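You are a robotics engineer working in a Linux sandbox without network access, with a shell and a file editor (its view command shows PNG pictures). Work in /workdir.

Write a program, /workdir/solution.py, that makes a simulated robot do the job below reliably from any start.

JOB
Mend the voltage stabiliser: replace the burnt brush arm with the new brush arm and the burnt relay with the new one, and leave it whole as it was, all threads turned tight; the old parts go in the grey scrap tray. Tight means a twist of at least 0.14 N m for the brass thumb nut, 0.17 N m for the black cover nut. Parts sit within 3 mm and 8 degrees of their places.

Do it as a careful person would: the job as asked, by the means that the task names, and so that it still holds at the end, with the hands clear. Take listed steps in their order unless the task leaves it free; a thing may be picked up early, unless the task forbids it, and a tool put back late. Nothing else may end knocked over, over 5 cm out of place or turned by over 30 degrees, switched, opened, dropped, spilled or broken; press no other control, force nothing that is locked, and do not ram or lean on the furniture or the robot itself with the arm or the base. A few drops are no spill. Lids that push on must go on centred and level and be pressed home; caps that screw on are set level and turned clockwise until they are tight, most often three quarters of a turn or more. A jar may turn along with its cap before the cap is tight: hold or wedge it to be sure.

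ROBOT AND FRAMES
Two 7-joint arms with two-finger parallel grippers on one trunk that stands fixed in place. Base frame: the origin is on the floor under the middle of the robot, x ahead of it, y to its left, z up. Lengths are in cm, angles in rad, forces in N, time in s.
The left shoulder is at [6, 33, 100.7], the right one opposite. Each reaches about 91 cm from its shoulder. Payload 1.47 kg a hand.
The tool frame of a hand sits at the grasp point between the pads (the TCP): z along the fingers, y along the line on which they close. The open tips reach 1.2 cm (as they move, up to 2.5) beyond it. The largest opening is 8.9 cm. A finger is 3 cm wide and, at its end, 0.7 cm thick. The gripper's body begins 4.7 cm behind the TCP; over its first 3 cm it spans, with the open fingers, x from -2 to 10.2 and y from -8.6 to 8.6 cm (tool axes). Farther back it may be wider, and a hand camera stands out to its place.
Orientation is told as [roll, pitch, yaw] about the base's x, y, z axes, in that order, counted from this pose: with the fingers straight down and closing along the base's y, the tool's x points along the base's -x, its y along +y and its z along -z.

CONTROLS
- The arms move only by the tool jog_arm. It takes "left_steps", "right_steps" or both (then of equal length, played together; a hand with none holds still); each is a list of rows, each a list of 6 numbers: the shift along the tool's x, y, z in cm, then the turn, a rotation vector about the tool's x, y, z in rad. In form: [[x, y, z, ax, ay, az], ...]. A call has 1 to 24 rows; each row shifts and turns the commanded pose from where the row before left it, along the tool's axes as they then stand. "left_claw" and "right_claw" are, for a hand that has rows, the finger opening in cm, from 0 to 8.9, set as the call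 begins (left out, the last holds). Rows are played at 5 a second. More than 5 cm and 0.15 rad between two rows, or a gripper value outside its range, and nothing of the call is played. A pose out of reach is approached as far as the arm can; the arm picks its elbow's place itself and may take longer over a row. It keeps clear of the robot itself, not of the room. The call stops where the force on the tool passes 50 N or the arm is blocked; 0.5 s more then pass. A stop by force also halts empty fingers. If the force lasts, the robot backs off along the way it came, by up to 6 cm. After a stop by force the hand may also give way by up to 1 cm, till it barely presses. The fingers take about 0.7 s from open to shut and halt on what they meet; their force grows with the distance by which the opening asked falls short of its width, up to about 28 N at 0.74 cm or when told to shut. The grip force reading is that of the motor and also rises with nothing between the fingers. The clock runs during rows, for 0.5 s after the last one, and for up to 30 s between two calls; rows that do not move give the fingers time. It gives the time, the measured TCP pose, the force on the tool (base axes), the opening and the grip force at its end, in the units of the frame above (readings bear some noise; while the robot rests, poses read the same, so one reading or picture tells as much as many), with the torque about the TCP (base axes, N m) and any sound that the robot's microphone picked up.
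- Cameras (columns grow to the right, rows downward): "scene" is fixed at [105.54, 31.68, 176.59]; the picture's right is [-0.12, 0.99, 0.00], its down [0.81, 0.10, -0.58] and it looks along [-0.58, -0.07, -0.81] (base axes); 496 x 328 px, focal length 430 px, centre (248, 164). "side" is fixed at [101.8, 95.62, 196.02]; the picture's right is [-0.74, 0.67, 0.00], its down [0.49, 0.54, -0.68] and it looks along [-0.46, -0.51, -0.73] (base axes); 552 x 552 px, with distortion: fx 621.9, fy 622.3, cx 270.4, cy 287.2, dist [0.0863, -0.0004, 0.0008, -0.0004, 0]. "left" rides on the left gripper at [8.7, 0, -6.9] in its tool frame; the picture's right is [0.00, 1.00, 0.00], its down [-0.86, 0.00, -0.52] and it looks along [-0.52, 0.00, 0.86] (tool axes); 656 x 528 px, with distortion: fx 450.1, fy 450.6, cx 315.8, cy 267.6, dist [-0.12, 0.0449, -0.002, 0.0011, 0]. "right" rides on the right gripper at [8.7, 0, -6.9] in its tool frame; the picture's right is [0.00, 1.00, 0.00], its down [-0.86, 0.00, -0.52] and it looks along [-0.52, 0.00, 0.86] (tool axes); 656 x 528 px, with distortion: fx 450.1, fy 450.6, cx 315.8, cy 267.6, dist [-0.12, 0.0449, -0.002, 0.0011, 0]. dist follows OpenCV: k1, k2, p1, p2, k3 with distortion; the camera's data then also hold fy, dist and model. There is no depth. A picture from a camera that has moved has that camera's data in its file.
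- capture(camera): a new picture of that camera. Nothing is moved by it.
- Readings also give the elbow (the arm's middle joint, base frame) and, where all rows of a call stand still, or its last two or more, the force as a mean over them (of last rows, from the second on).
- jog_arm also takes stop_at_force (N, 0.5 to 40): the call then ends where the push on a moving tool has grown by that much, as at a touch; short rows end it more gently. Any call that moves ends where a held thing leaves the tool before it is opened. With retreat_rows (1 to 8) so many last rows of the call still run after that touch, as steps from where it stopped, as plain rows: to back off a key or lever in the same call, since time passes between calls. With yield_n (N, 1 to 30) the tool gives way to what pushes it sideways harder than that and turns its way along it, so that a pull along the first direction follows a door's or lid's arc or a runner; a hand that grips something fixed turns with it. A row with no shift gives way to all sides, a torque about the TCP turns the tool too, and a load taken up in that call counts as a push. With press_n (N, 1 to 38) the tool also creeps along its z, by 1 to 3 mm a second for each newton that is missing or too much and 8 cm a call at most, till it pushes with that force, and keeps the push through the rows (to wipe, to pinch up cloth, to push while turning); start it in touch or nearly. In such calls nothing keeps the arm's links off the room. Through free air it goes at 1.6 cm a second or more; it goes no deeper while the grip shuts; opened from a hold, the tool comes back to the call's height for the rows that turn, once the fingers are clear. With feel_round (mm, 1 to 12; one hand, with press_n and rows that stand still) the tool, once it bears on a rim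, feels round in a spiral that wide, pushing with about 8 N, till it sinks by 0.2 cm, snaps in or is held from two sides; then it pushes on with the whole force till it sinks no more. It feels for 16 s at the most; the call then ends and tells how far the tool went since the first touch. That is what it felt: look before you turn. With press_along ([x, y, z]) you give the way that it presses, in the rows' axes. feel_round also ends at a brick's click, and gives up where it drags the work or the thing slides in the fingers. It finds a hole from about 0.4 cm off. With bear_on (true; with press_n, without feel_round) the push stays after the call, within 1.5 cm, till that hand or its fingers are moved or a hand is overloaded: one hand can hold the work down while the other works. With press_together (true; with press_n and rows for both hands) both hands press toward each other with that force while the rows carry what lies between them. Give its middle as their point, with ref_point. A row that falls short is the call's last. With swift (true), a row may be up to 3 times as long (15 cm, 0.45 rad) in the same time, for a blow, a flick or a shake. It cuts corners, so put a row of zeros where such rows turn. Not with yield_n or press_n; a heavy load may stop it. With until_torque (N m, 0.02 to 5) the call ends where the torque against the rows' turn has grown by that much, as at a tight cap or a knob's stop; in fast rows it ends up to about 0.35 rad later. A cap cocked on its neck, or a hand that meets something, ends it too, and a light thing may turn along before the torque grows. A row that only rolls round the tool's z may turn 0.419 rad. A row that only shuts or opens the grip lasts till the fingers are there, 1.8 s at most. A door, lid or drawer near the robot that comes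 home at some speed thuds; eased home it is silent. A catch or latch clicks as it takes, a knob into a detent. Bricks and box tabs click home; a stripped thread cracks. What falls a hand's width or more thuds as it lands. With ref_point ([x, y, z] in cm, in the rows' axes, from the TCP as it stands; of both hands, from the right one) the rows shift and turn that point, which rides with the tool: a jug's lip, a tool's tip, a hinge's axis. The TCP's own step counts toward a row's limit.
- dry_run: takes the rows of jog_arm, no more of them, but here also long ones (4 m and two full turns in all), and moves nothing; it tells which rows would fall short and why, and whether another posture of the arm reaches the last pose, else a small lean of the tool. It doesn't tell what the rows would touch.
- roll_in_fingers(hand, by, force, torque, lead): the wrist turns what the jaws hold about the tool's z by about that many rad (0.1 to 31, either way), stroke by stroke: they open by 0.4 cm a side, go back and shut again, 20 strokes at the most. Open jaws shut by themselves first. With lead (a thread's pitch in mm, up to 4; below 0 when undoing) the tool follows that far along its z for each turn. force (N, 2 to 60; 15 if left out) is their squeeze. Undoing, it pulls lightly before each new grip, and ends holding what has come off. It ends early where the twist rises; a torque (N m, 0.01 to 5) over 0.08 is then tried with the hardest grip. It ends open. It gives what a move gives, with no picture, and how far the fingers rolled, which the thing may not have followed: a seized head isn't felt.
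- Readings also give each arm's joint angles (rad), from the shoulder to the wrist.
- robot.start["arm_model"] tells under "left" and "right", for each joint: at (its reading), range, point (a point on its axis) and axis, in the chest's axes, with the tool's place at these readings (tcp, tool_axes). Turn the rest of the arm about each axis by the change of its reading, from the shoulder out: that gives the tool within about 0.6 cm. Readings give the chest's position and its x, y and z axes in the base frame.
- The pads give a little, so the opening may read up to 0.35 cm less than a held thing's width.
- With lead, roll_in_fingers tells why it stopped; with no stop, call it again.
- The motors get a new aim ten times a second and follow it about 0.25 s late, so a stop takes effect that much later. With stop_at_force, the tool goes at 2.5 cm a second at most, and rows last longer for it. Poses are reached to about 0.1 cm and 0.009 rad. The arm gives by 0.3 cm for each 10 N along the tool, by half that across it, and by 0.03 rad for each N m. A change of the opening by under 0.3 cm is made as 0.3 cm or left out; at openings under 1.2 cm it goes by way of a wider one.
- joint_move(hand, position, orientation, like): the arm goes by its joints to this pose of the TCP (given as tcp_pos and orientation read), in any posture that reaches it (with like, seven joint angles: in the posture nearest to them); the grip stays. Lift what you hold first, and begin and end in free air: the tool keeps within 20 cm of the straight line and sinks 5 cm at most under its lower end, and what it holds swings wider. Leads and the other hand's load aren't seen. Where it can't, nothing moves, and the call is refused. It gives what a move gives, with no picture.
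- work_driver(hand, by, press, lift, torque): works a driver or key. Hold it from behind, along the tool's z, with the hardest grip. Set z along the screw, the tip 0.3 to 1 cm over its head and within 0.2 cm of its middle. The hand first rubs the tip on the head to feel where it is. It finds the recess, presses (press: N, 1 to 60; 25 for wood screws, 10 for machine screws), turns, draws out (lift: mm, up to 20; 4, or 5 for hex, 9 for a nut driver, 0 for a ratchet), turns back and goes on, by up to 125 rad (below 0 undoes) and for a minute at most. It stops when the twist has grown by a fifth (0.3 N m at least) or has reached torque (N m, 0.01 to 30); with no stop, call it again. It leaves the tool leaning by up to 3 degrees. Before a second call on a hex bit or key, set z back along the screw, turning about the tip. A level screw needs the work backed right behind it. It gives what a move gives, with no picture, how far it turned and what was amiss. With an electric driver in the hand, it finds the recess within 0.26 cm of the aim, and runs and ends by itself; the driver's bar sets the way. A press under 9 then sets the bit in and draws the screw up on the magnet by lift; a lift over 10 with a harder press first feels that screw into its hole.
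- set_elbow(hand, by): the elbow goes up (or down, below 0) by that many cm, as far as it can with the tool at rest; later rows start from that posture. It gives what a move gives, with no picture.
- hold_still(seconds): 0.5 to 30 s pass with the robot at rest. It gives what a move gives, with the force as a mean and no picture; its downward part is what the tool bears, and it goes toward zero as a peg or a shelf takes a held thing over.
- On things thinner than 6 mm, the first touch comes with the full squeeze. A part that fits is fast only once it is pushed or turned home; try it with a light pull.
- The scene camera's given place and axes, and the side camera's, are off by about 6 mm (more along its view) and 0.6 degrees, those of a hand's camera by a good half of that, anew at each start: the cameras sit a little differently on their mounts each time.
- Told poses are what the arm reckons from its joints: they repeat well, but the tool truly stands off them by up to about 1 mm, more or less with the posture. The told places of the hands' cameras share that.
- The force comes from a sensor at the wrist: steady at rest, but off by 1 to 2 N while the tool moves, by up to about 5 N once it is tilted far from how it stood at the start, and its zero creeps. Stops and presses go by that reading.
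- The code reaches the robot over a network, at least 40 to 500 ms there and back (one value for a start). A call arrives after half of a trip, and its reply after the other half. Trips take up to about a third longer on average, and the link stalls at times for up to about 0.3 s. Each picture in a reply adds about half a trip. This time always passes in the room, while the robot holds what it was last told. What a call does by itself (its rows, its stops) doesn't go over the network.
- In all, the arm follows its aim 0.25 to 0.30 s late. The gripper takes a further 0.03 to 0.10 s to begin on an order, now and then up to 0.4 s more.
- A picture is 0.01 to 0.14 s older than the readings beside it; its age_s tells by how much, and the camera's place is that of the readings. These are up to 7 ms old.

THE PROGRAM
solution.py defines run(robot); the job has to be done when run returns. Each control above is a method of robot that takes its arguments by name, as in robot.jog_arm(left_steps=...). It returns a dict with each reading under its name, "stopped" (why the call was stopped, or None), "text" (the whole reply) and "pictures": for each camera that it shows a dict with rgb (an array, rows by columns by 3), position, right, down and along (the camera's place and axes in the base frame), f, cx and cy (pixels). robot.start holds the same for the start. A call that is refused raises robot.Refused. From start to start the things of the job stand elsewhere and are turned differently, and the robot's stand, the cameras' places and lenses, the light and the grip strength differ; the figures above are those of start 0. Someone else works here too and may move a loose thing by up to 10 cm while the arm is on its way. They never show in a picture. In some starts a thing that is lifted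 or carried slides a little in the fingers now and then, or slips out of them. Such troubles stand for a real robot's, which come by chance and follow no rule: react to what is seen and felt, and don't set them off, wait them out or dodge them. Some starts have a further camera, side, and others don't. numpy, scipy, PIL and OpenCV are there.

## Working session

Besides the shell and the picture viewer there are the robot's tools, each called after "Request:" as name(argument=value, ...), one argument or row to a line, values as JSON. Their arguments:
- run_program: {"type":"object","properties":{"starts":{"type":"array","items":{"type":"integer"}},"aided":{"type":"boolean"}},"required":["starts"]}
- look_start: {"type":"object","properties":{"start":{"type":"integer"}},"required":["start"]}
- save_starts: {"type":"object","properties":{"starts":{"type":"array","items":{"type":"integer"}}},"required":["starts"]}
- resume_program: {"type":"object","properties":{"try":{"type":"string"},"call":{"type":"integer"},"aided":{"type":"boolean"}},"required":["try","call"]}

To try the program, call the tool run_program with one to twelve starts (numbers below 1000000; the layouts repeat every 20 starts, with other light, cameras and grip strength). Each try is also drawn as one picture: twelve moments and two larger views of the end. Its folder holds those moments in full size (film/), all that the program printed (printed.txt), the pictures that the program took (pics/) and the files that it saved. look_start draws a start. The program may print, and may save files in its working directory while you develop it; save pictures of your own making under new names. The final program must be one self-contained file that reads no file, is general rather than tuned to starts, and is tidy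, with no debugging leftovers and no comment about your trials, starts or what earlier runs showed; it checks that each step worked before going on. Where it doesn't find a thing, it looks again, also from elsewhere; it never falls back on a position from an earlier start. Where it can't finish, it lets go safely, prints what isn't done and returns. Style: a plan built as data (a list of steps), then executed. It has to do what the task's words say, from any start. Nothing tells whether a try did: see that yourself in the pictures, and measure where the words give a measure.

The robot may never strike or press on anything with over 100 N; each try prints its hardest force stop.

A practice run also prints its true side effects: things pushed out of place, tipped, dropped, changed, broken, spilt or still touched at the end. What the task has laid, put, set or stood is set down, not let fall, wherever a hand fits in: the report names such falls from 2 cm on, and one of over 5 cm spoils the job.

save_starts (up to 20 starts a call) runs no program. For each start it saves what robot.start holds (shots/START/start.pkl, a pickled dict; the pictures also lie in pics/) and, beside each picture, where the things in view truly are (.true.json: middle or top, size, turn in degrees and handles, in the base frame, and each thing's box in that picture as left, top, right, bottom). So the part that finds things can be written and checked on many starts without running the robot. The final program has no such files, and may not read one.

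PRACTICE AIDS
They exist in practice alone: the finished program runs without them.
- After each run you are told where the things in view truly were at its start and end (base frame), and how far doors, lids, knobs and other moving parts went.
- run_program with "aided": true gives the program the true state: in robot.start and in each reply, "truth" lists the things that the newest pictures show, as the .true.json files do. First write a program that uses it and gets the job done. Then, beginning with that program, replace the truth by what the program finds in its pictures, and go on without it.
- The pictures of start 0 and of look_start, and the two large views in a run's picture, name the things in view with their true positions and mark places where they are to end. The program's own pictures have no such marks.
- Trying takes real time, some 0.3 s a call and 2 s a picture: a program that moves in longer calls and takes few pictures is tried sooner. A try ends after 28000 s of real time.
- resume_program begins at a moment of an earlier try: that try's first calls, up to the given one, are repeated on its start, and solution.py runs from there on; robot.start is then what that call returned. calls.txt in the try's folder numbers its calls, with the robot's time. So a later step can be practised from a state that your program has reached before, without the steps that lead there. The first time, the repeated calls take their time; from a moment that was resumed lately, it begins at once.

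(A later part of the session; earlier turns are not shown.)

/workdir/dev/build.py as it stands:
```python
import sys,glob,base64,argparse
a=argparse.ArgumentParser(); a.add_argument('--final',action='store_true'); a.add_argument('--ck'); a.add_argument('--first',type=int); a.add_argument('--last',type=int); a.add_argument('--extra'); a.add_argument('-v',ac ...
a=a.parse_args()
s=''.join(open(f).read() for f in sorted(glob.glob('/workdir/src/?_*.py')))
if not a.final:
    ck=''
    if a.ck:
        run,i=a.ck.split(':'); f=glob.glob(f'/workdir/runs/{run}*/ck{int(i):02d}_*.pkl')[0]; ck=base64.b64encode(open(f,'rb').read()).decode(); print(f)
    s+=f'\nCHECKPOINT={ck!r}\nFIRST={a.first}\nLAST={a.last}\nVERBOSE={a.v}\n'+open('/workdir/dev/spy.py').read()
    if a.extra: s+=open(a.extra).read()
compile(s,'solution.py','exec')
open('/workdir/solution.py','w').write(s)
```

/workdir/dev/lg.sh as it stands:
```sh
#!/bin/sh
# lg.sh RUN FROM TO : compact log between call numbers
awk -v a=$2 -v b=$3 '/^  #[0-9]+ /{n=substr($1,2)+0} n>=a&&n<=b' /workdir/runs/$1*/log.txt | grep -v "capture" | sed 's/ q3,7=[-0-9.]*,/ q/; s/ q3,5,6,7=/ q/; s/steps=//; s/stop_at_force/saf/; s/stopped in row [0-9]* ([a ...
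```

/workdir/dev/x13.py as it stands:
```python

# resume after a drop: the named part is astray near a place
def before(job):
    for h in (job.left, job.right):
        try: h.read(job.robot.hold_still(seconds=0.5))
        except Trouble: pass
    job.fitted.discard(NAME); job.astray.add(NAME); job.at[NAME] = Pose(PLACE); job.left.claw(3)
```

```bash
cd /workdir; grep -v "TRUE\|match\|capture" runs/049_start338/log.txt | cut -c1-190 | sed -n 6,13p; grep "STEP\|TROUBLE\|PROUD\|JOINTS\|TRUE new brush" runs/049_start338/log.txt | cut -c1-110; sh dev/lg.sh 049_start338 664 700 190
```

```text
  #364 joint_move REFUSED it found no way there; nothing moved
  #365 t1306.4 straighten>swing joint_move  -> l p[46.59,58.52,101.97] F[0.5,-0.4,-0.1] Tz0.01 w4.88 q3,5,6,7=-1.3,-2.31,-1.66,2.62  
  #366 t1308.4 straighten>swing joint_move  -> l p[63.35,56.08,113.33] F[2.1,-1.3,-0.8] Tz0.08 w4.88 q3,5,6,7=-0.86,-1.55,-1.26,1.74  
  #367 t1310.3 straighten>swing joint_move  -> l p[64.71,62.83,134.58] F[2.8,-1.4,-0.7] Tz0.26 w4.88 q3,5,6,7=-0.41,-0.77,-0.88,0.87  
  #368 t1312.1 straighten>swing joint_move  -> l p[59.55,66.68,138.6] F[2.0,-1.2,0.1] Tz0.32 w4.88 q3,5,6,7=-0.2,0.01,-0.5,-0.01  
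  #369 t1317.0 straighten>move  steps=21:[-33.72,0.02,8.77,0,-1.75,0.0] -> l p[46.54,58.49,101.91] F[0.0,-0.6,0.2] Tz0.01 w4.88 q3,5,6,7=0.2,0.0,1.25,0.0  
JOINTS [-0.76  0.    0.2   1.89  0.    1.25  0.  ]
STEP 10 ('put_on', 'new arm') call 369 t1317.0 level 75.94 mount [-0.2236, -0.2798, -0.1941, -0.0007, 0.0007, -0.0004]
JOINTS [-0.76  0.    0.2   1.89  0.    1.25  0.  ]
STEP 10 ('put_on', 'new arm') call 369 t1317.0 level 75.94 mount [-0.2236, -0.2798, -0.1941, -0.0007, 0.0007, 
       TRUE new brush arm 50.5 62.6 76.8 -146.0 90
       TRUE new brush arm 50.4 62.6 76.8 -146.0 90
       TRUE new brush arm 39.9 47.3 76.6 -160.0 9
       TRUE new brush arm 39.9 47.2 76.6 -160.0 9
       TRUE new brush arm 50.6 38.0 85.6 -110.0 0
       TRUE new brush arm 50.6 38.0 85.2 -110.0 0
STEP 11 ('screw_on', 'brass nut') call 444 t1443.8 level 75.94 mount [-0.2236, -0.2798, -0.1941, -0.0007, 0.00
       TRUE new brush arm 50.6 38.0 81.8 -110.0 0
       TRUE new brush arm 50.6 38.0 81.8 -110.0 1
     PROUD brass nut -0.0
STEP 12 ('scrap', 'burnt relay') call 518 t1583.8 level 75.94 mount [-0.2236, -0.2798, -0.1941, -0.0007, 0.000
STEP 13 ('plug_in', 'new relay') call 580 t1675.3 level 75.94 mount [-0.2236, -0.2798, -0.1941, -0.0007, 0.000
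     PROUD new relay 0.03
STEP 14 ('put_on', 'cover') call 644 t1809.5 level 75.94 mount [-0.2236, -0.2798, -0.1941, -0.0007, 0.0007, -0
STEP 15 ('screw_on', 'first cover nut') call 669 t1845.8 level 75.94 mount [-0.2236, -0.2798, -0.1941, -0.0007
TROUBLE the first cover nut is no longer where it was @ attempt>screw_on>present>fetch_for_seat>take>reach
     PROUD first cover nut 0.0
STEP 16 ('screw_on', 'second cover nut') call 764 t2014.8 level 75.94 mount [-0.2236, -0.2798, -0.1941, -0.000
     PROUD second cover nut 0.03
STEP 17 ('put_back',) call 847 t2171.4 level 75.94 mount [-0.2236, -0.2798, -0.1941, -0.0007, 0.0007, -0.0004]
STEP 18 ('withdraw',) call 847 t2171.4 level 75.94 mount [-0.2236, -0.2798, -0.1941, -0.0007, 0.0007, -0.0004]
STEP 19 end call 850 t2176.9 level 75.94 mount [-0.2236, -0.2798, -0.1941, -0.0007, 0.0007, -0.0004]
 TRUE red steel cover 49.8 37.1 92.6 -110.0 0
 match cover n4 (49.94,37.06,86.07 y69.7 t0.8) -> (49.92,37.01,86.09 y69.7 t1.1) mid[49.98, 37.21, 96.99] g0.59
 match cover n4 (49.94,37.06,86.07 y69.7 t0.8) -> (49.92,37.01,86.09 y69.7 t1.1) mid[49.98, 37.21, 96.99] g0.59
 GRASP cover [ 0.09 -0. 0.01] [ 0.01 -0. -0.02] -0.3 
 #665 t1833.9 present>move 3:[0.05,0.03,0.84] > p[49.94,37.23,98.06] F[-0.2,-0.9,-3.3] Tz0.02 w1.4 q0.2,0.02,1.13,1.1 
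 #666 t1835.2 present>tare 3:[0] > p[49.94,37.23,98.08] F[-0.06,-0.94,-3.17] Tz0.01 w1.4 q0.2,0.02,1.13,1.1 
 #667 t1840.6 thread_on>feel 24:[0.01,0,5.85] saf=3.5 > p[49.88,37.29,92.29] F[-0.2,-0.8,-2.3] Tz0.01 w1.4 q0.2,0.01,0.96,1.11 
 #668 t1844.7 thread_on>feel 16:[0,0,3.9] saf=3.5 > p[49.98,37.33,88.71] F[0.0,-0.4,-1.9] Tz0.05 w1.4 q0.2,-0.0,0.86,1.12 STOP 
 #669 t1845.8 let_go>claw 1:[0] claw=3.4 > p[49.99,37.34,88.72] F[0.0,-0.53,0.03] Tz0.01 w3.44 q0.2,-0.0,0.86,1.12 
STEP 15 ('screw_on', 'first cover nut') call 669 t1845.8 level 75.94
 #670 t1847.2 travel>move 4:[0,0,-3.73] > p[49.95,37.22,92.47] F[-0.1,-0.9,-0.4] Tz0.0 w3.44 q0.2,0.01,0.97,1.11 
 #671 t1848.2 look_at>travel 2:[-0.03,-0.04,-2.47] claw=7.0 > p[49.9,37.2,94.86] F[-0.2,-0.6,0.0] Tz0.01 w7.03 q0.19,0.02,1.03,1.11 
 TRUE red steel cover 50.0 37.2 82.4 -110.0 0
 match cover n5 (49.99,37.15,75.94 y69.7 t0.0) -> (50.13,37.22,75.94 y69.7 t0.0) mid[50.13, 37.22, 86.84] g0.85
 #673 t1850.7 look_at>travel 8:[17.95,-0.81,7.12,0,0,-0.33] claw=7.0 > p[52.96,55.05,87.8] F[0.1,-0.7,0.6] Tz0.01 w7.03 q0.01,-0.01,0.9,1.11 
 match first cover nut n5 (53.05,54.95,75.94 y-132.0 t0.0) -> (52.92,54.96,75.94 y-132.0 t0.0) mid[52.92, 54.96, 76.74] g0.81
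 #675 t1853.4 descend>travel 9:[-0.14,-0.11,5.79,0,0,1.09] claw=3.44 > p[52.78,54.97,82.09] F[0.2,-1.0,0.6] Tz0.02 w3.44 q0.13,-0.07,0.76,0.06 
 #676 t1854.4 descend>feel 2:[0.01,-0.02,0.82,0,0,0.01] saf=7 > p[52.81,55.01,81.22] F[0.1,-0.6,0.6] Tz0.0 w3.44 q0.13,-0.07,0.73,0.05 
 TRUE black cover nut 50.3 63.2 76.8 -24.0 0
 match first cover nut n5 (52.92,54.96,75.94 y-132.0 t0.0) -> (53.15,54.75,75.94 y-132.0 t0.0) mid[53.15, 54.75, 76.74] g0.07
 #678 t1855.6 travel>move 2:[0.01,0,-0.86] > p[52.75,54.99,82.11] F[0.3,-0.4,-0.1] Tz0.0 w3.44 q0.13,-0.07,0.75,0.05 
 #679 t1857.1 look_at>travel 4:[0.1,0.04,-5.65,0,0,-0.05] claw=7.0 > p[52.82,55.04,87.78] F[-0.2,-0.7,0.1] Tz0.0 w7.03 q0.13,-0.04,0.9,0.08 
 match first cover nut n5 (52.92,54.96,75.94 y-132.0 t0.0) -> (52.53,54.87,75.94 y-132.0 t0.0) mid[52.53, 54.87, 76.74] g0.04
 match first cover nut n6 (50.52,63.16,75.94 y-132.0 t0.0) -> (50.54,63.16,75.94 y-132.0 t0.0) mid[50.54, 63.16, 76.74] g0.68
 match first cover nut n5 (50.54,63.16,75.94 y-132.0 t0.0) -> (50.54,63.16,75.94 y-132.0 t0.0) mid[50.54, 63.16, 76.74] g0.68
 #681 t1859.2 look_at>travel 5:[2.31,-8.15,-0.01,0.01,0,-0.18] claw=7.0 > p[50.44,63.21,87.7] F[0.3,-0.5,0.3] Tz0.01 w7.03 q0.05,-0.02,0.93,0.09 
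 match first cover nut n5 (50.54,63.16,75.94 y-132.0 t0.0) -> (50.49,63.21,75.94 y-132.0 t0.0) mid[50.49, 63.21, 76.74] g0.88
TROUBLE the first cover nut is no longer where it was @ attempt>screw_on>present>fetch_for_seat>take>reach
PRINT Trying again, because the first cover nut is no longer where it was.
 #683 t1860.6 recover 3:[0] > p[50.46,63.17,87.71] F[0.26,-0.55,0.25] Tz0.01 w7.03 q0.05,-0.02,0.93,0.09 
 #684 t1862.6 recover>feel 7:[-0.01,-0.01,-3.0] saf=15 > p[50.51,63.16,90.78] F[-0.1,-0.7,0.0] Tz0.01 w7.03 q0.04,-0.02,1.0,0.09 
 #685 t1865.5 look_at>travel 11:[-11.61,22.89,-4.17,0,0,0.49] claw=7.0 > p[50.07,37.26,94.95] F[0.0,-0.6,0.5] Tz0.01 w7.03 q0.27,0.02,1.03,0.07 
 match cover n5 (50.13,37.22,75.94 y69.7 t0.0) -> (50.10,37.22,75.94 y69.7 t0.0) mid[50.1, 37.22, 86.84] g0.99
 #687 t1868.5 look_at>travel 11:[10.32,-23.54,7.15,0,0,-0.48] claw=7.0 > p[50.43,63.23,87.8] F[-0.1,-0.7,0.0] Tz0.01 w7.03 q0.09,-0.04,0.94,0.1 
 match first cover nut n5 (50.49,63.21,75.94 y-132.0 t0.0) -> (50.50,63.20,75.94 y-132.0 t0.0) mid[50.5, 63.2, 76.74] g0.89
 #689 t1870.2 descend>travel 4:[-0.03,0,5.75,0,0.01,0.22] claw=3.44 > p[50.32,63.22,82.02] F[-0.1,-0.7,0.2] Tz0.01 w3.44 q0.11,-0.07,0.78,-0.1 
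 #690 t1871.2 descend>feel 2:[0.05,0.05,0.72,-0.01,0,0.0] saf=7 > p[50.46,63.21,81.37] F[0.1,-0.6,0.0] Tz0.02 w3.44 q0.11,-0.07,0.77,-0.11 
 match first cover nut n5 (50.50,63.20,75.94 y-132.0 t0.0) -> (50.49,63.17,75.94 y-132.0 t0.0) mid[50.49, 63.17, 76.74] g0.76
 #692 t1872.4 reach>move 2:[-0.05,-0.02,0] > p[50.34,63.19,81.38] F[0.1,-0.5,0.3] Tz0.01 w3.44 q0.11,-0.06,0.77,-0.11 
 #693 t1874.5 reach>feel 7:[0.06,0.01,2.68] saf=6 > p[50.42,63.17,78.63] F[-0.1,-0.4,0.4] Tz0.02 w3.44 q0.1,-0.07,0.71,-0.11 
 #694 t1875.3 reach>settle 1:[0,-0.04,-0.07,0,0,-0.01] > p[50.44,63.27,78.79] F[0.0,-0.4,0.3] Tz0.01 w3.44 q0.1,-0.07,0.71,-0.1 
 #695 t1876.2 reach>settle 1:[-0.04,0.03,0.06] > p[50.43,63.17,78.68] F[0.2,-0.5,0.3] Tz0.01 w3.44 q0.1,-0.07,0.71,-0.1 
 #696 t1877.2 shut_on>claw 1:[0] claw=0.0 > p[50.43,63.17,78.68] F[0.31,-0.55,0.36] Tz0.01 w2.4 q0.1,-0.07,0.71,-0.1 
 TRUE black cover nut 50.4 63.1 76.8 -24.0 0
 match first cover nut n4 (50.54,63.17,75.93 y-131.9 t0.1) -> (50.82,63.30,76.16 y-131.9 t0.3) mid[50.82, 63.3, 76.96] g0.48
 #698 t1878.8 lift_out>feel 4:[0,0,-1.2] saf=9 > p[50.44,63.22,79.89] F[-0.3,-0.6,0.1] Tz0.0 w2.4 q0.1,-0.07,0.74,-0.11 
 #699 t1881.2 present>travel 9:[-8.37,16.07,-10.72,0,0,0.15] > p[48.56,45.22,90.65] F[-0.1,-0.6,0.0] Tz0.02 w2.4 q0.24,0.01,0.91,0.01 
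 TRUE black cover nut 42.9 55.0 76.8 -6.0 0
 TRUE black cover nut 48.5 45.2 88.8 -32.0 1
 match cover n5 (50.10,37.22,75.94 y69.7 t0.0) -> (50.08,37.26,75.94 y69.7 t0.0) mid[50.08, 37.26, 86.84] g0.94
```

```bash
cd /workdir; cp -r src old/src_049; grep -n "STEP 1[5-9]\|DROP\|TROUBLE" runs/043_start327/log.txt | cut -c1-170 | tail -14; sh dev/lg.sh 043_start327 676 692 170; sed -n 676,692p runs/043_start327/calls.txt
```

```text
2:DROP PLAN {16: 6.599590519797729, 9: 4.059716826001246, 5: 6.400630465381476}
246:FORCED DROP second cover nut
249:TROUBLE the part slipped from the fingers @ descend>travel>arrive>follow>jog>read
428:FORCED DROP burnt arm
431:TROUBLE the part slipped from the fingers @ look_at>travel>arrive>follow>jog>read
800:STEP 15 ('screw_on', 'first cover nut') call 588 t1121.8 level 75.91 mount [0.0073, 0.0232, 0.2869, 0.0008, 0.0038, -0.008]
894:STEP 16 ('screw_on', 'second cover nut') call 663 t1276.2 level 75.91 mount [0.0073, 0.0232, 0.2869, 0.0008, 0.0038, -0.008]
923:FORCED DROP second cover nut
926:TROUBLE the part slipped from the fingers @ descend>travel>arrive>follow>jog>read
1059:TROUBLE the fingers met something on their way to the second cover nut @ screw_on>present>fetch_for_seat>stand_up>take>reach
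1079:TROUBLE the fingers met something on their way to the second cover nut @ screw_on>present>fetch_for_seat>stand_up>take>reach
1099:TROUBLE the fingers met something on their way to the second cover nut @ screw_on>present>fetch_for_seat>stand_up>take>reach
1119:TROUBLE the fingers met something on their way to the second cover nut @ screw_on>present>fetch_for_seat>stand_up>take>reach
1139:TROUBLE the fingers met something on their way to the second cover nut @ screw_on>present>fetch_for_seat>stand_up>take>reach
 TRUE black cover nut 43.1 7.9 76.8 0.0 0
 match first cover nut n4 (42.96,7.87,75.85 y33.4 t0.1) -> (42.94,7.88,75.86 y33.4 t1.0) mid[42.93, 7.89, 76.66] g0.45
 #677 t1295.5 lift_out>feel 4:[0,0,-1.2] saf=9 > p[42.98,7.95,79.84] F[0.8,1.2,-0.4] Tz0.01 w2.27 q0.072 
 #678 t1297.3 travel>move 5:[-0.01,0.01,-6.83] > p[42.99,7.96,86.75] F[0.6,1.3,-0.4] Tz0.02 w2.27 q0.019 
 #679 t1299.9 present>travel 9:[13.52,-10.76,-4.94,0,0,0.07] > p[60.26,8.78,91.66] F[0.6,1.2,-0.3] Tz0.02 w2.27 q-0.176 
 TRUE black cover nut 60.3 8.8 89.9 -2.0 0
 match cover n5 (56.30,15.76,75.91 y89.5 t0.0) -> (56.34,15.72,75.91 y89.5 t0.0) mid[56.34, 15.72, 86.81] g0.93
 #681 t1301.4 descend>travel 1:[0.08,-0.01,1.35] > p[60.37,8.79,90.37] F[0.5,1.2,-0.1] Tz0.02 w2.27 q-0.178 
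FORCED DROP second cover nut
 #682 t1302.7 descend>travel 2:[0] claw=2.87 > p[60.33,8.73,90.32] F[0.73,1.23,-0.08] Tz0.02 w2.89 q-0.178 heard: thud
 #683 t1304.1 descend>travel 2:[0] claw=0.0 > p[60.33,8.74,90.32] F[0.76,1.21,-0.03] Tz0.02 w0.0 q-0.176 
TROUBLE the part slipped from the fingers @ descend>travel>arrive>follow>jog>read
PRINT Trying again, because the part slipped from the fingers.
 #684 t1305.4 recover 3:[0] > p[60.33,8.74,90.32] F[0.74,1.2,-0.04] Tz0.02 w0.0 q-0.176 
 #685 t1306.8 recover>claw 1:[0] claw=3.44 > p[60.33,8.74,90.32] F[0.74,1.2,-0.05] Tz0.02 w3.41 q-0.176 
 #686 t1309.1 recover>feel 7:[-0.01,0.01,-3.0] saf=15 > p[60.34,8.76,93.37] F[0.4,1.3,-0.4] Tz0.01 w3.41 q-0.182 
 #687 t1310.7 look_at>travel 4:[-7.23,-3.46,-1.53,0,0,-0.15] claw=7.0 > p[56.38,15.78,94.88] F[0.4,1.2,-0.2] Tz0.02 w6.99 q-0.159 
 TRUE black cover nut 78.6 11.1 76.8 22.0 180
 TRUE black cover nut 52.5 22.9 85.8 -62.0 0
 match cover n5 (56.34,15.72,75.91 y89.5 t0.0) -> (56.30,15.72,75.91 y89.6 t0.0) mid[56.3, 15.72, 86.81] g0.93
 #689 t1312.9 look_at>travel 5:[7.03,3.99,-4.03,0,0,0.06] claw=7.0 > p[60.41,8.68,98.89] F[0.6,1.3,-0.2] Tz0.02 w6.99 q-0.103 
 #691 t1317.3 look_at>travel 16:[0,0.05,0,0,0,2.0] claw=7.0 > p[60.42,8.71,98.87] F[0.8,1.2,-0.2] Tz0.02 w6.99 q-2.026 
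676 1293.8 s capture
677 1295.5 s jog_arm
678 1297.3 s jog_arm
679 1299.9 s jog_arm
680 1300.2 s capture
681 1301.4 s jog_arm
682 1302.7 s jog_arm
683 1304.1 s jog_arm
684 1305.4 s jog_arm
685 1306.8 s jog_arm
686 1309.1 s jog_arm
687 1310.7 s jog_arm
688 1310.9 s capture
689 1312.9 s jog_arm
690 1313.2 s capture
691 1317.3 s jog_arm
692 1317.5 s capture
```

```bash
cd /workdir; (cat dev/x13.py; echo 'NAME, PLACE = "second cover nut", [60.3,8.7,88]') > /tmp/y.py; python dev/build.py --ck 043_start327:16 --extra /tmp/y.py
```

```text
/workdir/runs/043_start327/ck16_663.pkl
```

Request:
resume_program(
  try="043_start327",
  call=686,
  aided=true,
)

```text
start 327: the program ran to its end; ended at 1745 s after 210 calls; force stops 0; side effects: none; picture: runs/050_start327/film.png
truly, at the start (base frame, cm): voltage stabiliser middle [56.5, 15.9, 81.1], turned -91.0 degrees; new brush arm middle [58.5, -3.9, 77.6], turned -96.0 degrees; red steel cover middle [56.5, 15.9, 82.4], turned -91.0 degrees; new relay middle [64.5, -4.5, 78.9], turned -96.0 degrees; black cover nut middle [60.3, 8.8, 85.8], turned -91.0 degrees; black cover nut middle [52.6, 23.0, 85.8], turned -91.0 degrees; scrap top [49.1, -23.1, 76.4], turned -65.0 degrees; grey scrap tray middle [49.1, -23.1, 77.4], turned -65.0 degrees; green spares tray middle [61.5, -4.1, 76.8], turned -96.0 degrees
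truly, at the end (base frame, cm): voltage stabiliser middle [56.4, 15.9, 81.1], turned -91.0 degrees; new brush arm middle [56.8, 16.9, 81.8], turned -91.0 degrees; red steel cover middle [56.4, 15.8, 82.4], turned -91.0 degrees; new relay middle [55.5, 11.1, 80.6], turned -91.0 degrees; black cover nut middle [60.3, 8.8, 85.8], turned -123.0 degrees; black cover nut middle [52.5, 22.9, 85.8], turned -62.0 degrees; burnt brush arm middle [50.4, -23.5, 77.0], turned -53.0 degrees; burnt relay middle [47.3, -24.1, 78.4], turned 127.0 degrees; scrap top [49.1, -23.1, 76.4], turned -65.0 degrees
truly, parts that move: nipper handle turns from 0 (shut) to 30 (open) degrees: 29.8 at the start, 29.8 to 29.8 on the way, 29.8 at the end; tweezer leaf turns from 0 (shut) to 3 (open) degrees: 3.2 at the start, 3.2 to 3.2 on the way, 3.2 at the end; bench outlet switch turns from -12 (shut) to 12 (open) degrees: -12 at the start, -12 to -12 on the way, -12 at the end
calls 873 time 1745.3
```

```bash
cd /workdir; cat dev/x7.py dev/x9.py; cat dev/x7.py dev/x9.py > /tmp/x.py; python dev/build.py --extra /tmp/x.py; awk 'length>120' src/*.py; df -h /workdir | tail -1
```

```text
# forced drops (practice only)
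import zlib as _z
_D = dict(at=None, rng=None)
def _arm_drop(seconds): _D["wait"] = seconds; _D["at"] = None
_getattr = _Spy.__getattr__
def _ga(s, name):
    call = _getattr(s, name)
    if name != "jog_arm": return call
    def jog(**kw):
        job = _S["job"]
        if "left_steps" in kw and job and job.held and job.left.load and _D.get("wait") is not None and job.held not in job.fitted:
            if _D["at"] is None: _D["at"] = _S["t"] + _D["wait"]
            rows = kw["left_steps"]; k = int((_D["at"] - _S["t"]) * 5)
            if k < len(rows) + 4:
                _D["wait"] = None
                if k > 0: call(**{**kw, "left_steps": rows[:k]})
                _log("FORCED DROP", job.held); _print("drop", job.held, _S["n"])
                call(left_steps=[STILL] * 2, left_claw=job.left.opening + 0.6)
                rep = call(left_steps=[STILL] * 2, left_claw=0.0); rep["stopped"] = "the held thing left the tool"
                return rep
        return call(**kw)
    return jog
_Spy.__getattr__ = _ga
def _rng(job):
    if _D["rng"] is None: _D["rng"] = np.random.default_rng(_z.crc32(np.array(job.robot.start["pictures"]["scene"]["position"]).tobytes()))
    return _D["rng"]

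# whole job with forced drops at random moments of some carries
N_DROPS = 3
ONLY = None
_keep = Job.keep
_D["step"] = None; _D["plan"] = None
_hook0 = _hook
def _hook(job, index, step):
    _hook0(job, index, step); _D["step"] = index; _D["wait"] = None
    if _D["plan"] is None:
        rng = _rng(job); steps = ONLY or [4, 5, 6, 8, 9, 10, 11, 12, 13, 14, 15, 16]
        _D["plan"] = {int(k): float(rng.uniform(0.5, 9)) for k in rng.choice(steps, min(N_DROPS, len(steps)), replace=False)}
        _log("DROP PLAN", _D["plan"])
def _kp(self, name, grip):
    _keep(self, name, grip)
    if _D["step"] in _D["plan"]: _arm_drop(_D["plan"].pop(_D["step"]))
Job.keep = _kp
/dev/vda        252G  7.1G   75G   9% /
```

Request:
run_program(
  starts=[400,401,404,406,409,411,412,413,417,418],
  aided=true,
)

```text
start 400: the program ran to its end; ended at 1649 s after 890 calls; force stops 0; side effects: none; picture: runs/051_start400/film.png
truly, at the start (base frame, cm): voltage stabiliser middle [60.1, 28.0, 81.1], turned -65.0 degrees; new brush arm middle [63.4, 2.1, 77.6], turned -81.0 degrees; red steel cover middle [60.1, 28.0, 82.4], turned -65.0 degrees; new relay middle [69.3, 3.2, 78.9], turned -81.0 degrees; black cover nut middle [66.7, 23.3, 85.8], turned -65.0 degrees; black cover nut middle [53.5, 32.6, 85.8], turned -65.0 degrees; scrap top [64.7, -14.5, 76.4], turned -77.0 degrees; grey scrap tray middle [64.7, -14.5, 77.4], turned -77.0 degrees; green spares tray middle [66.3, 2.7, 76.8], turned -81.0 degrees
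truly, at the end (base frame, cm): voltage stabiliser middle [60.0, 27.9, 81.1], turned -65.0 degrees; new brush arm middle [59.9, 29.1, 81.8], turned -65.0 degrees; red steel cover middle [60.0, 27.8, 82.4], turned -65.0 degrees; new relay middle [61.3, 23.2, 80.6], turned -65.0 degrees; black cover nut middle [66.6, 23.3, 85.8], turned -151.0 degrees; black cover nut middle [53.4, 32.6, 85.8], turned 70.0 degrees; burnt brush arm middle [65.9, -15.3, 77.0], turned -39.0 degrees; burnt relay middle [63.7, -10.9, 77.4], turned -116.0 degrees; scrap top [64.7, -14.5, 76.4], turned -76.0 degrees
truly, parts that move: nipper handle turns from 0 (shut) to 30 (open) degrees: 29.8 at the start, 29.8 to 29.8 on the way, 29.8 at the end; tweezer leaf turns from 0 (shut) to 3 (open) degrees: 3.2 at the start, 3.2 to 3.2 on the way, 3.2 at the end; iron temperature wheel turns from -125 (shut) to 125 (open) degrees: 25 at the start, 25 to 25 on the way, 25 at the end
drop new relay 465
T#467 the part slipped from the fingers
Trying again, because the part slipped from the fingers.
drop cover 618
T#620 the part slipped from the fingers
Trying again, because the part slipped from the fingers.
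drop first cover nut 677
T#679 the part slipped from the fingers
Trying again, because the part slipped from the fingers.
calls 890 time 1648.7

start 401: the program ran to its end; ended at 1796 s after 957 calls; force stops 0; side effects: none; picture: runs/051_start401/film.png
truly, at the start (base frame, cm): voltage stabiliser middle [62.2, 39.0, 81.1], turned -134.0 degrees; new brush arm middle [59.8, 5.3, 77.6], turned -90.0 degrees; red steel cover middle [62.2, 39.0, 82.4], turned -134.0 degrees; new relay middle [65.8, 5.5, 78.9], turned -90.0 degrees; black cover nut middle [60.2, 31.2, 85.8], turned -134.0 degrees; black cover nut middle [64.2, 46.8, 85.8], turned -134.0 degrees; scrap top [68.7, -13.1, 76.4], turned -114.0 degrees; green spares tray middle [62.8, 5.5, 76.8], turned -90.0 degrees
truly, at the end (base frame, cm): voltage stabiliser middle [61.9, 39.0, 81.1], turned -136.0 degrees; new brush arm middle [62.9, 39.4, 81.8], turned -136.0 degrees; red steel cover middle [61.9, 39.0, 82.4], turned -136.0 degrees; new relay middle [57.9, 36.2, 80.6], turned -135.0 degrees; black cover nut middle [59.6, 31.2, 85.8], turned -112.0 degrees; black cover nut middle [64.1, 46.7, 85.8], turned 152.0 degrees; burnt brush arm middle [68.2, -16.4, 77.0], turned 144.0 degrees; burnt relay middle [69.5, -10.9, 77.4], turned -126.0 degrees; scrap top [68.8, -13.1, 76.4], turned -114.0 degrees
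truly, parts that move: nipper handle turns from 0 (shut) to 30 (open) degrees: 29.8 at the start, 29.8 to 29.8 on the way, 29.8 at the end; iron temperature wheel turns from -125 (shut) to 125 (open) degrees: 25 at the start, 25 to 25 on the way, 25 at the end; tweezer leaf turns from 0 (shut) to 3 (open) degrees: 3.2 at the start, 3.2 to 3.2 on the way, 3.2 at the end
drop brass nut 329
T#331 the part slipped from the fingers
Trying again, because the part slipped from the fingers.
T#503 the part slipped from the fingers
Trying again, because the part slipped from the fingers.
drop cover 646
T#648 the part slipped from the fingers
Trying again, because the part slipped from the fingers.
T#673 the part slipped from the fingers
Trying again, because the part slipped from the fingers.
drop second cover nut 805
T#807 the part slipped from the fingers
Trying again, because the part slipped from the fingers.
calls 957 time 1796.2

start 404: the program ran to its end; ended at 1618 s after 792 calls; force stops 0; side effects: none; picture: runs/051_start404/film.png
truly, at the start (base frame, cm): voltage stabiliser middle [68.2, 7.5, 81.1], turned -88.0 degrees; new brush arm middle [67.3, -13.1, 77.6], turned -72.0 degrees; red steel cover middle [68.2, 7.5, 82.4], turned -88.0 degrees; new relay middle [73.0, -11.1, 78.9], turned -72.0 degrees; black cover nut middle [72.5, 0.7, 85.8], turned -88.0 degrees; black cover nut middle [63.9, 14.3, 85.8], turned -88.0 degrees; scrap top [65.5, -28.4, 76.4], turned -89.0 degrees; grey scrap tray middle [65.5, -28.4, 77.4], turned -89.0 degrees; green spares tray middle [70.1, -12.0, 76.8], turned -72.0 degrees
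truly, at the end (base frame, cm): voltage stabiliser middle [63.5, 9.7, 81.1], turned -88.0 degrees; new brush arm middle [58.4, 41.8, 76.8], turned 133.0 degrees; red steel cover middle [63.9, 36.0, 81.6], turned -88.0 degrees; new relay middle [73.0, -11.1, 78.9], turned -72.0 degrees; brass thumb nut middle [52.9, 6.9, 76.7], turned -89.0 degrees; black cover nut middle [53.9, 23.2, 76.8], turned 156.0 degrees; black cover nut middle [54.9, -4.9, 76.8], turned -173.0 degrees; burnt brush arm middle [65.1, -29.8, 77.0], turned -46.0 degrees; burnt relay middle [62.9, 4.9, 80.6], turned -88.0 degrees; scrap top [65.5, -28.4, 76.4], turned -89.0 degrees
truly, parts that move: nipper handle turns from 0 (shut) to 30 (open) degrees: 29.8 at the start, 29.8 to 29.8 on the way, 29.8 at the end; iron temperature wheel turns from -125 (shut) to 125 (open) degrees: 25 at the start, 25 to 25 on the way, 25 at the end; tweezer leaf turns from 0 (shut) to 3 (open) degrees: 3.2 at the start, 3.2 to 3.2 on the way, 3.2 at the end
drop brass nut 281
T#283 the part slipped from the fingers
Trying again, because the part slipped from the fingers.
drop new arm 368
T#370 the part slipped from the fingers
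Trying again, because the part slipped from the fingers.
T#452 the new arm is not to be seen
Trying again, because the new arm is not to be seen.
T#537 the new arm is not to be seen
Trying again, because the new arm is not to be seen.
T#624 the new arm is not to be seen
Trying again, because the new arm is not to be seen.
T#697 the new arm is not to be seen
Trying again, because the new arm is not to be seen.
T#788 there is no way to grip the new arm
GAVE UP 10 ('put_on', 'new arm') there is no way to grip the new arm
calls 792 time 1618.0

start 406: the program ran to its end; ended at 1125 s after 608 calls; force stops 15, the hardest at 118 N; side effects: vs relay is still touched; vs case is still touched; picture: runs/051_start406/film.png
truly, at the start (base frame, cm): voltage stabiliser middle [51.7, 12.0, 81.1], turned -51.0 degrees; new brush arm middle [59.0, -7.9, 77.6], turned -98.0 degrees; red steel cover middle [51.7, 12.0, 82.4], turned -51.0 degrees; new relay middle [65.0, -8.7, 78.9], turned -98.0 degrees; black cover nut middle [59.2, 9.1, 85.8], turned -51.0 degrees; black cover nut middle [44.2, 14.9, 85.8], turned -51.0 degrees; scrap top [66.5, -24.5, 76.4], turned -105.0 degrees; green spares tray middle [62.0, -8.2, 76.8], turned -98.0 degrees
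truly, at the end (base frame, cm): voltage stabiliser middle [55.6, 19.2, 81.1], turned 16.0 degrees; new brush arm middle [54.6, 19.4, 81.8], turned 16.0 degrees; red steel cover middle [57.0, 38.0, 81.6], turned 7.0 degrees; new relay middle [58.8, 23.8, 83.0], turned 36.0 degrees; brass thumb nut middle [53.0, 18.9, 83.3], turned 24.0 degrees; black cover nut middle [47.1, -4.9, 76.8], turned -116.0 degrees; black cover nut middle [65.1, 20.2, 76.8], turned 30.0 degrees; burnt brush arm middle [66.6, -23.3, 77.0], turned -44.0 degrees; burnt relay middle [65.9, -27.9, 77.4], turned 46.0 degrees; scrap top [66.6, -24.6, 76.4], turned -105.0 degrees; soldering iron cord middle [82.1, 28.5, 76.7]; large screwdriver middle [91.0, 33.5, 77.1], turned -15.0 degrees; green spares tray middle [62.0, -8.2, 76.8], turned -98.0 degrees; nipper handle middle [91.5, 34.0, 77.8], turned to 29.8 degrees (shut 0.0, open 30.0); small screwdriver middle [93.3, 29.2, 76.7], turned -18.0 degrees
truly, parts that move: nipper handle turns from 0 (shut) to 30 (open) degrees: 29.8 at the start, 29.8 to 29.8 on the way, 29.8 at the end
T#197 the part slipped from the fingers
Trying again, because the part slipped from the fingers.
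drop burnt relay 472
T#474 the part slipped from the fingers
Trying again, because the part slipped from the fingers.
drop new relay 530
T#532 the part slipped from the fingers
Trying again, because the part slipped from the fingers.
T#558 the new relay does not find its slots
Trying again, because the new relay does not find its slots.
T#564 the left hand did not get through
Trying again, because the left hand did not get through.
T#567 the left hand did not get through
Trying again, because the left hand did not get through.
T#570 the left hand did not get through
Trying again, because the left hand did not get through.
T#573 the left hand did not get through
GAVE UP 13 ('plug_in', 'new relay') the left hand did not get through
T#576 the left hand did not get through
Trying again, because the left hand did not get through.
T#579 the left hand did not get through
Trying again, because the left hand did not get through.
T#582 the left hand did not get through
Trying again, because the left hand did not get through.
T#585 the left hand did not get through
Trying again, because the left hand did not get through.
T#588 the left hand did not get through
Trying again, because the left hand did not get through.
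T#591 the left hand did not get through
T#592 the left hand did not get through
Trying again, because the left hand did not get through.
T#595 the left hand did not get through
Trying again, because the left hand did not get through.
T#598 the left hand did not get through
Trying again, because the left hand did not get through.
T#601 the left hand did not get through
Trying again, because the left hand did not get through.
T#604 the left hand did not get through
Trying again, because the left hand did not get through.
T#607 the left hand did not get through
calls 608 time 1124.4

start 409: the program ran to its end; ended at 1527 s after 810 calls; force stops 0; side effects: none; picture: runs/051_start409/film.png
truly, at the start (base frame, cm): voltage stabiliser middle [51.7, 24.4, 81.1], turned -90.0 degrees; new brush arm middle [60.9, -11.6, 77.6], turned -69.0 degrees; red steel cover middle [51.7, 24.4, 82.4], turned -90.0 degrees; new relay middle [66.5, -9.3, 78.9], turned -69.0 degrees; black cover nut middle [55.7, 17.4, 85.8], turned -90.0 degrees; black cover nut middle [47.8, 31.5, 85.8], turned -90.0 degrees; scrap top [60.9, -27.6, 76.4], turned -94.0 degrees; green spares tray middle [63.7, -10.4, 76.8], turned -69.0 degrees; grey scrap tray middle [60.9, -27.6, 77.4], turned -94.0 degrees
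truly, at the end (base frame, cm): voltage stabiliser middle [51.7, 24.4, 81.1], turned -90.0 degrees; new brush arm middle [52.1, 25.5, 81.8], turned -90.0 degrees; red steel cover middle [51.8, 24.5, 82.4], turned -90.0 degrees; new relay middle [50.9, 19.7, 80.5], turned -91.0 degrees; black cover nut middle [55.7, 17.4, 85.8], turned -97.0 degrees; black cover nut middle [47.7, 31.5, 85.8], turned -57.0 degrees; burnt brush arm middle [60.5, -29.4, 77.0], turned -48.0 degrees; burnt relay middle [62.6, -26.4, 78.4], turned 132.0 degrees; scrap top [60.9, -27.6, 76.4], turned -94.0 degrees
truly, parts that move: nipper handle turns from 0 (shut) to 30 (open) degrees: 29.8 at the start, 29.8 to 29.8 on the way, 29.8 at the end; iron temperature wheel turns from -125 (shut) to 125 (open) degrees: 25 at the start, 25 to 25 on the way, 25 at the end; tweezer leaf turns from 0 (shut) to 3 (open) degrees: 3.2 at the start, 3.2 to 3.2 on the way, 3.2 at the end
drop brass nut 266
T#268 the part slipped from the fingers
Trying again, because the part slipped from the fingers.
T#548 the part slipped from the fingers
Trying again, because the part slipped from the fingers.
drop cover 571
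T#573 the part slipped from the fingers
Trying again, because the part slipped from the fingers.
drop second cover nut 682
T#684 the part slipped from the fingers
Trying again, because the part slipped from the fingers.
calls 810 time 1527.0

start 411: the program ran to its end; ended at 1730 s after 894 calls; force stops 0; side effects: none; picture: runs/051_start411/film.png
truly, at the start (base frame, cm): voltage stabiliser middle [41.2, 17.3, 81.1], turned -72.0 degrees; new brush arm middle [52.3, -1.2, 77.6], turned -85.0 degrees; red steel cover middle [41.2, 17.3, 82.4], turned -72.0 degrees; new relay middle [58.2, -0.5, 78.9], turned -85.0 degrees; black cover nut middle [47.2, 11.8, 85.8], turned -72.0 degrees; black cover nut middle [35.3, 22.7, 85.8], turned -72.0 degrees; scrap top [49.1, -18.0, 76.4], turned -109.0 degrees; green spares tray middle [55.3, -0.8, 76.8], turned -85.0 degrees; grey scrap tray middle [49.1, -18.0, 77.4], turned -109.0 degrees
truly, at the end (base frame, cm): voltage stabiliser middle [41.2, 17.3, 81.1], turned -72.0 degrees; new brush arm middle [41.3, 18.4, 81.8], turned -72.0 degrees; red steel cover middle [41.3, 17.2, 82.4], turned -72.0 degrees; new relay middle [41.9, 12.5, 80.6], turned -72.0 degrees; black cover nut middle [47.2, 11.9, 85.8], turned -52.0 degrees; black cover nut middle [35.2, 22.7, 85.8], turned -151.0 degrees; burnt brush arm middle [48.4, -19.8, 77.0], turned -50.0 degrees; burnt relay middle [50.7, -16.5, 78.4], turned -140.0 degrees; scrap top [49.1, -18.0, 76.4], turned -109.0 degrees
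truly, parts that move: iron temperature wheel turns from -125 (shut) to 125 (open) degrees: 25 at the start, 25 to 25 on the way, 25 at the end; nipper handle turns from 0 (shut) to 30 (open) degrees: 29.8 at the start, 29.8 to 29.8 on the way, 29.8 at the end
drop first cover nut 103
T#105 the part slipped from the fingers
Trying again, because the part slipped from the fingers.
drop brass nut 288
T#290 the part slipped from the fingers
Trying again, because the part slipped from the fingers.
drop brass nut 393
T#395 the part slipped from the fingers
Trying again, because the part slipped from the fingers.
Trying again, because it found no way there; nothing moved.
Trying again, because it found no way there; nothing moved.
calls 892 time 1730.0

start 412: the program ran to its end; ended at 1021 s after 562 calls; force stops 1, the hardest at 62 N; side effects: none; picture: runs/051_start412/film.png
truly, at the start (base frame, cm): voltage stabiliser middle [46.2, 22.1, 81.1], turned -93.0 degrees; new brush arm middle [53.7, -10.0, 77.6], turned -99.0 degrees; red steel cover middle [46.2, 22.1, 82.4], turned -93.0 degrees; new relay middle [59.7, -10.8, 78.9], turned -99.0 degrees; black cover nut middle [49.7, 14.9, 85.8], turned -93.0 degrees; black cover nut middle [42.6, 29.3, 85.8], turned -93.0 degrees; scrap top [45.6, -26.5, 76.4], turned -99.0 degrees
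truly, at the end (base frame, cm): voltage stabiliser middle [42.8, 4.8, 81.7], turned -153.0 degrees; new brush arm middle [43.9, 4.8, 82.3], turned -153.0 degrees; red steel cover middle [48.2, 48.9, 81.6], turned -94.0 degrees; new relay middle [35.2, -11.4, 77.0], turned -53.0 degrees; brass thumb nut middle [45.4, 5.4, 83.9], turned -83.0 degrees; black cover nut middle [56.8, 1.2, 76.8], turned 52.0 degrees; black cover nut middle [39.5, 10.1, 76.9], turned -134.0 degrees; burnt brush arm middle [46.8, -24.4, 77.0], turned -56.0 degrees; burnt relay middle [43.1, -26.3, 77.4], turned -147.0 degrees; scrap top [45.6, -26.5, 76.4], turned -99.0 degrees; grey scrap tray middle [45.6, -26.5, 77.4], turned -99.0 degrees
truly, parts that move: iron temperature wheel turns from -125 (shut) to 125 (open) degrees: 25 at the start, 25 to 25 on the way, 25 at the end; nipper handle turns from 0 (shut) to 30 (open) degrees: 29.8 at the start, 29.8 to 29.8 on the way, 29.8 at the end; tweezer leaf turns from 0 (shut) to 3 (open) degrees: 3.2 at the start, 3.2 to 3.2 on the way, 3.2 at the end
drop new arm 310
T#312 the part slipped from the fingers
Trying again, because the part slipped from the fingers.
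drop new relay 487
T#489 the part slipped from the fingers
Trying again, because the part slipped from the fingers.
T#511 the new relay does not find its slots
Trying again, because the new relay does not find its slots.
T#516 the left hand did not get through
Trying again, because the left hand did not get through.
T#536 the chassis is not to be seen
Trying again, because the chassis is not to be seen.
T#547 the chassis is not to be seen
Trying again, because the chassis is not to be seen.
T#558 the chassis is not to be seen
GAVE UP 13 ('plug_in', 'new relay') the chassis is not to be seen
calls 562 time 1020.9

start 413: the program ran to its end; ended at 2875 s after 1343 calls; force stops 0; side effects: none; picture: runs/051_start413/film.png
truly, at the start (base frame, cm): voltage stabiliser middle [52.9, 17.6, 81.1], turned -66.0 degrees; new brush arm middle [43.4, -1.2, 77.6], turned -96.0 degrees; red steel cover middle [52.9, 17.6, 82.4], turned -66.0 degrees; new relay middle [49.4, -1.7, 78.9], turned -96.0 degrees; black cover nut middle [59.5, 12.9, 85.8], turned -66.0 degrees; black cover nut middle [46.4, 22.3, 85.8], turned -66.0 degrees; scrap top [52.5, -17.2, 76.4], turned -68.0 degrees; green spares tray middle [46.4, -1.4, 76.8], turned -96.0 degrees; grey scrap tray middle [52.5, -17.2, 77.4], turned -68.0 degrees
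truly, at the end (base frame, cm): voltage stabiliser middle [52.9, 17.6, 81.1], turned -66.0 degrees; new brush arm middle [52.9, 18.7, 81.8], turned -66.0 degrees; red steel cover middle [52.9, 17.7, 82.4], turned -66.0 degrees; new relay middle [54.2, 12.9, 80.5], turned -66.0 degrees; black cover nut middle [59.4, 12.9, 85.8], turned -134.0 degrees; black cover nut middle [46.4, 22.3, 85.8], turned -39.0 degrees; burnt brush arm middle [53.8, -17.7, 77.0], turned -48.0 degrees; burnt relay middle [51.3, -19.9, 78.4], turned -47.0 degrees; scrap top [52.5, -17.2, 76.4], turned -68.0 degrees
truly, parts that move: iron temperature wheel turns from -125 (shut) to 125 (open) degrees: 25 at the start, 25 to 25 on the way, 25 at the end; nipper handle turns from 0 (shut) to 30 (open) degrees: 29.8 at the start, 29.8 to 29.8 on the way, 29.8 at the end; tweezer leaf turns from 0 (shut) to 3 (open) degrees: 3.2 at the start, 3.2 to 3.2 on the way, 3.2 at the end
drop cover 196
T#198 the part slipped from the fingers
Trying again, because the part slipped from the fingers.
drop new arm 346
T#348 the part slipped from the fingers
Trying again, because the part slipped from the fingers.
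T#624 the new arm cannot be held the right way
Trying again, because the new arm cannot be held the right way.
drop new relay 839
T#841 the part slipped from the fingers
Trying again, because the part slipped from the fingers.
calls 1343 time 2874.3

start 417: the program ran to its end; ended at 1763 s after 948 calls; force stops 0; side effects: none; picture: runs/051_start417/film.png
truly, at the start (base frame, cm): voltage stabiliser middle [57.4, 12.0, 81.1], turned -141.0 degrees; new brush arm middle [60.4, -8.7, 77.6], turned -92.0 degrees; red steel cover middle [57.4, 12.0, 82.4], turned -141.0 degrees; new relay middle [66.4, -8.7, 78.9], turned -92.0 degrees; black cover nut middle [54.5, 4.5, 85.8], turned -141.0 degrees; black cover nut middle [60.2, 19.6, 85.8], turned -141.0 degrees; scrap top [58.1, -24.3, 76.4], turned -112.0 degrees; grey scrap tray middle [58.1, -24.3, 77.4], turned -112.0 degrees; green spares tray middle [63.4, -8.6, 76.8], turned -92.0 degrees
truly, at the end (base frame, cm): voltage stabiliser middle [57.3, 12.0, 81.1], turned -141.0 degrees; new brush arm middle [58.4, 12.4, 81.8], turned -141.0 degrees; red steel cover middle [57.4, 12.1, 82.4], turned -140.0 degrees; new relay middle [53.1, 9.6, 80.6], turned -140.0 degrees; black cover nut middle [54.5, 4.5, 85.8], turned 135.0 degrees; black cover nut middle [60.2, 19.6, 85.8], turned 178.0 degrees; burnt brush arm middle [57.3, -26.1, 77.2], turned 9.0 degrees; burnt relay middle [56.8, -20.5, 77.4], turned -124.0 degrees; scrap top [58.1, -24.3, 76.4], turned -112.0 degrees
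truly, parts that move: nipper handle turns from 0 (shut) to 30 (open) degrees: 29.8 at the start, 29.8 to 29.8 on the way, 29.8 at the end; tweezer leaf turns from 0 (shut) to 3 (open) degrees: 3.2 at the start, 3.2 to 3.2 on the way, 3.2 at the end; iron temperature wheel turns from -125 (shut) to 125 (open) degrees: 25 at the start, 25 to 25 on the way, 25 at the end
drop burnt arm 281
T#283 the part slipped from the fingers
Trying again, because the part slipped from the fingers.
T#517 the new relay does not find its slots
Trying again, because the new relay does not find its slots.
T#544 the new relay does not find its slots
Trying again, because the new relay does not find its slots.
T#590 the new relay does not find its slots
Trying again, because the new relay does not find its slots.
drop cover 650
T#652 the part slipped from the fingers
Trying again, because the part slipped from the fingers.
drop first cover nut 708
T#710 the part slipped from the fingers
Trying again, because the part slipped from the fingers.
calls 948 time 1763.0

start 418: the program ran to its end; ended at 1707 s after 824 calls; force stops 0; side effects: none; picture: runs/051_start418/film.png
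truly, at the start (base frame, cm): voltage stabiliser middle [49.9, 37.2, 81.1], turned -110.0 degrees; new brush arm middle [43.4, -2.3, 77.6], turned -76.0 degrees; red steel cover middle [49.9, 37.2, 82.4], turned -110.0 degrees; new relay middle [49.2, -0.8, 78.9], turned -76.0 degrees; black cover nut middle [51.2, 29.2, 85.8], turned -110.0 degrees; black cover nut middle [48.5, 45.1, 85.8], turned -110.0 degrees; scrap top [46.5, -17.3, 76.4], turned -92.0 degrees; green spares tray middle [46.3, -1.5, 76.8], turned -76.0 degrees; grey scrap tray middle [46.5, -17.3, 77.4], turned -92.0 degrees
truly, at the end (base frame, cm): voltage stabiliser middle [49.9, 37.2, 81.1], turned -110.0 degrees; new brush arm middle [53.1, 31.8, 77.4], turned 68.0 degrees; red steel cover middle [46.9, 66.2, 81.6], turned -110.0 degrees; new relay middle [49.2, -0.8, 78.9], turned -76.0 degrees; brass thumb nut middle [40.9, 13.2, 76.7], turned -137.0 degrees; black cover nut middle [38.9, 50.1, 76.8], turned -8.0 degrees; black cover nut middle [49.9, 18.2, 76.8], turned -72.0 degrees; burnt brush arm middle [47.5, -19.6, 77.0], turned 128.0 degrees; burnt relay middle [47.5, 32.9, 80.6], turned -110.0 degrees; scrap top [46.5, -17.3, 76.4], turned -92.0 degrees
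truly, parts that move: iron temperature wheel turns from -125 (shut) to 125 (open) degrees: 25 at the start, 25 to 25 on the way, 25 at the end; nipper handle turns from 0 (shut) to 30 (open) degrees: 29.8 at the start, 29.8 to 29.8 on the way, 29.8 at the end; tweezer leaf turns from 0 (shut) to 3 (open) degrees: 3.2 at the start, 3.2 to 3.2 on the way, 3.2 at the end; pump release button slides from 0 (shut) to 2 (open) mm: -0 at the start, -0 to -0 on the way, -0 at the end; pump plunger slides from 0 (shut) to 40 (open) mm: -0 at the start, -0 to -0 on the way, -0 at the end
T#259 the part slipped from the fingers
Trying again, because the part slipped from the fingers.
drop new arm 340
T#342 the part slipped from the fingers
Trying again, because the part slipped from the fingers.
T#430 the new arm is not to be seen
Trying again, because the new arm is not to be seen.
T#521 the new arm is not to be seen
Trying again, because the new arm is not to be seen.
T#620 the new arm is not to be seen
Trying again, because the new arm is not to be seen.
T#719 the new arm is not to be seen
Trying again, because the new arm is not to be seen.
T#820 the new arm is not to be seen
GAVE UP 10 ('put_on', 'new arm') the new arm is not to be seen
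calls 824 time 1706.5
```

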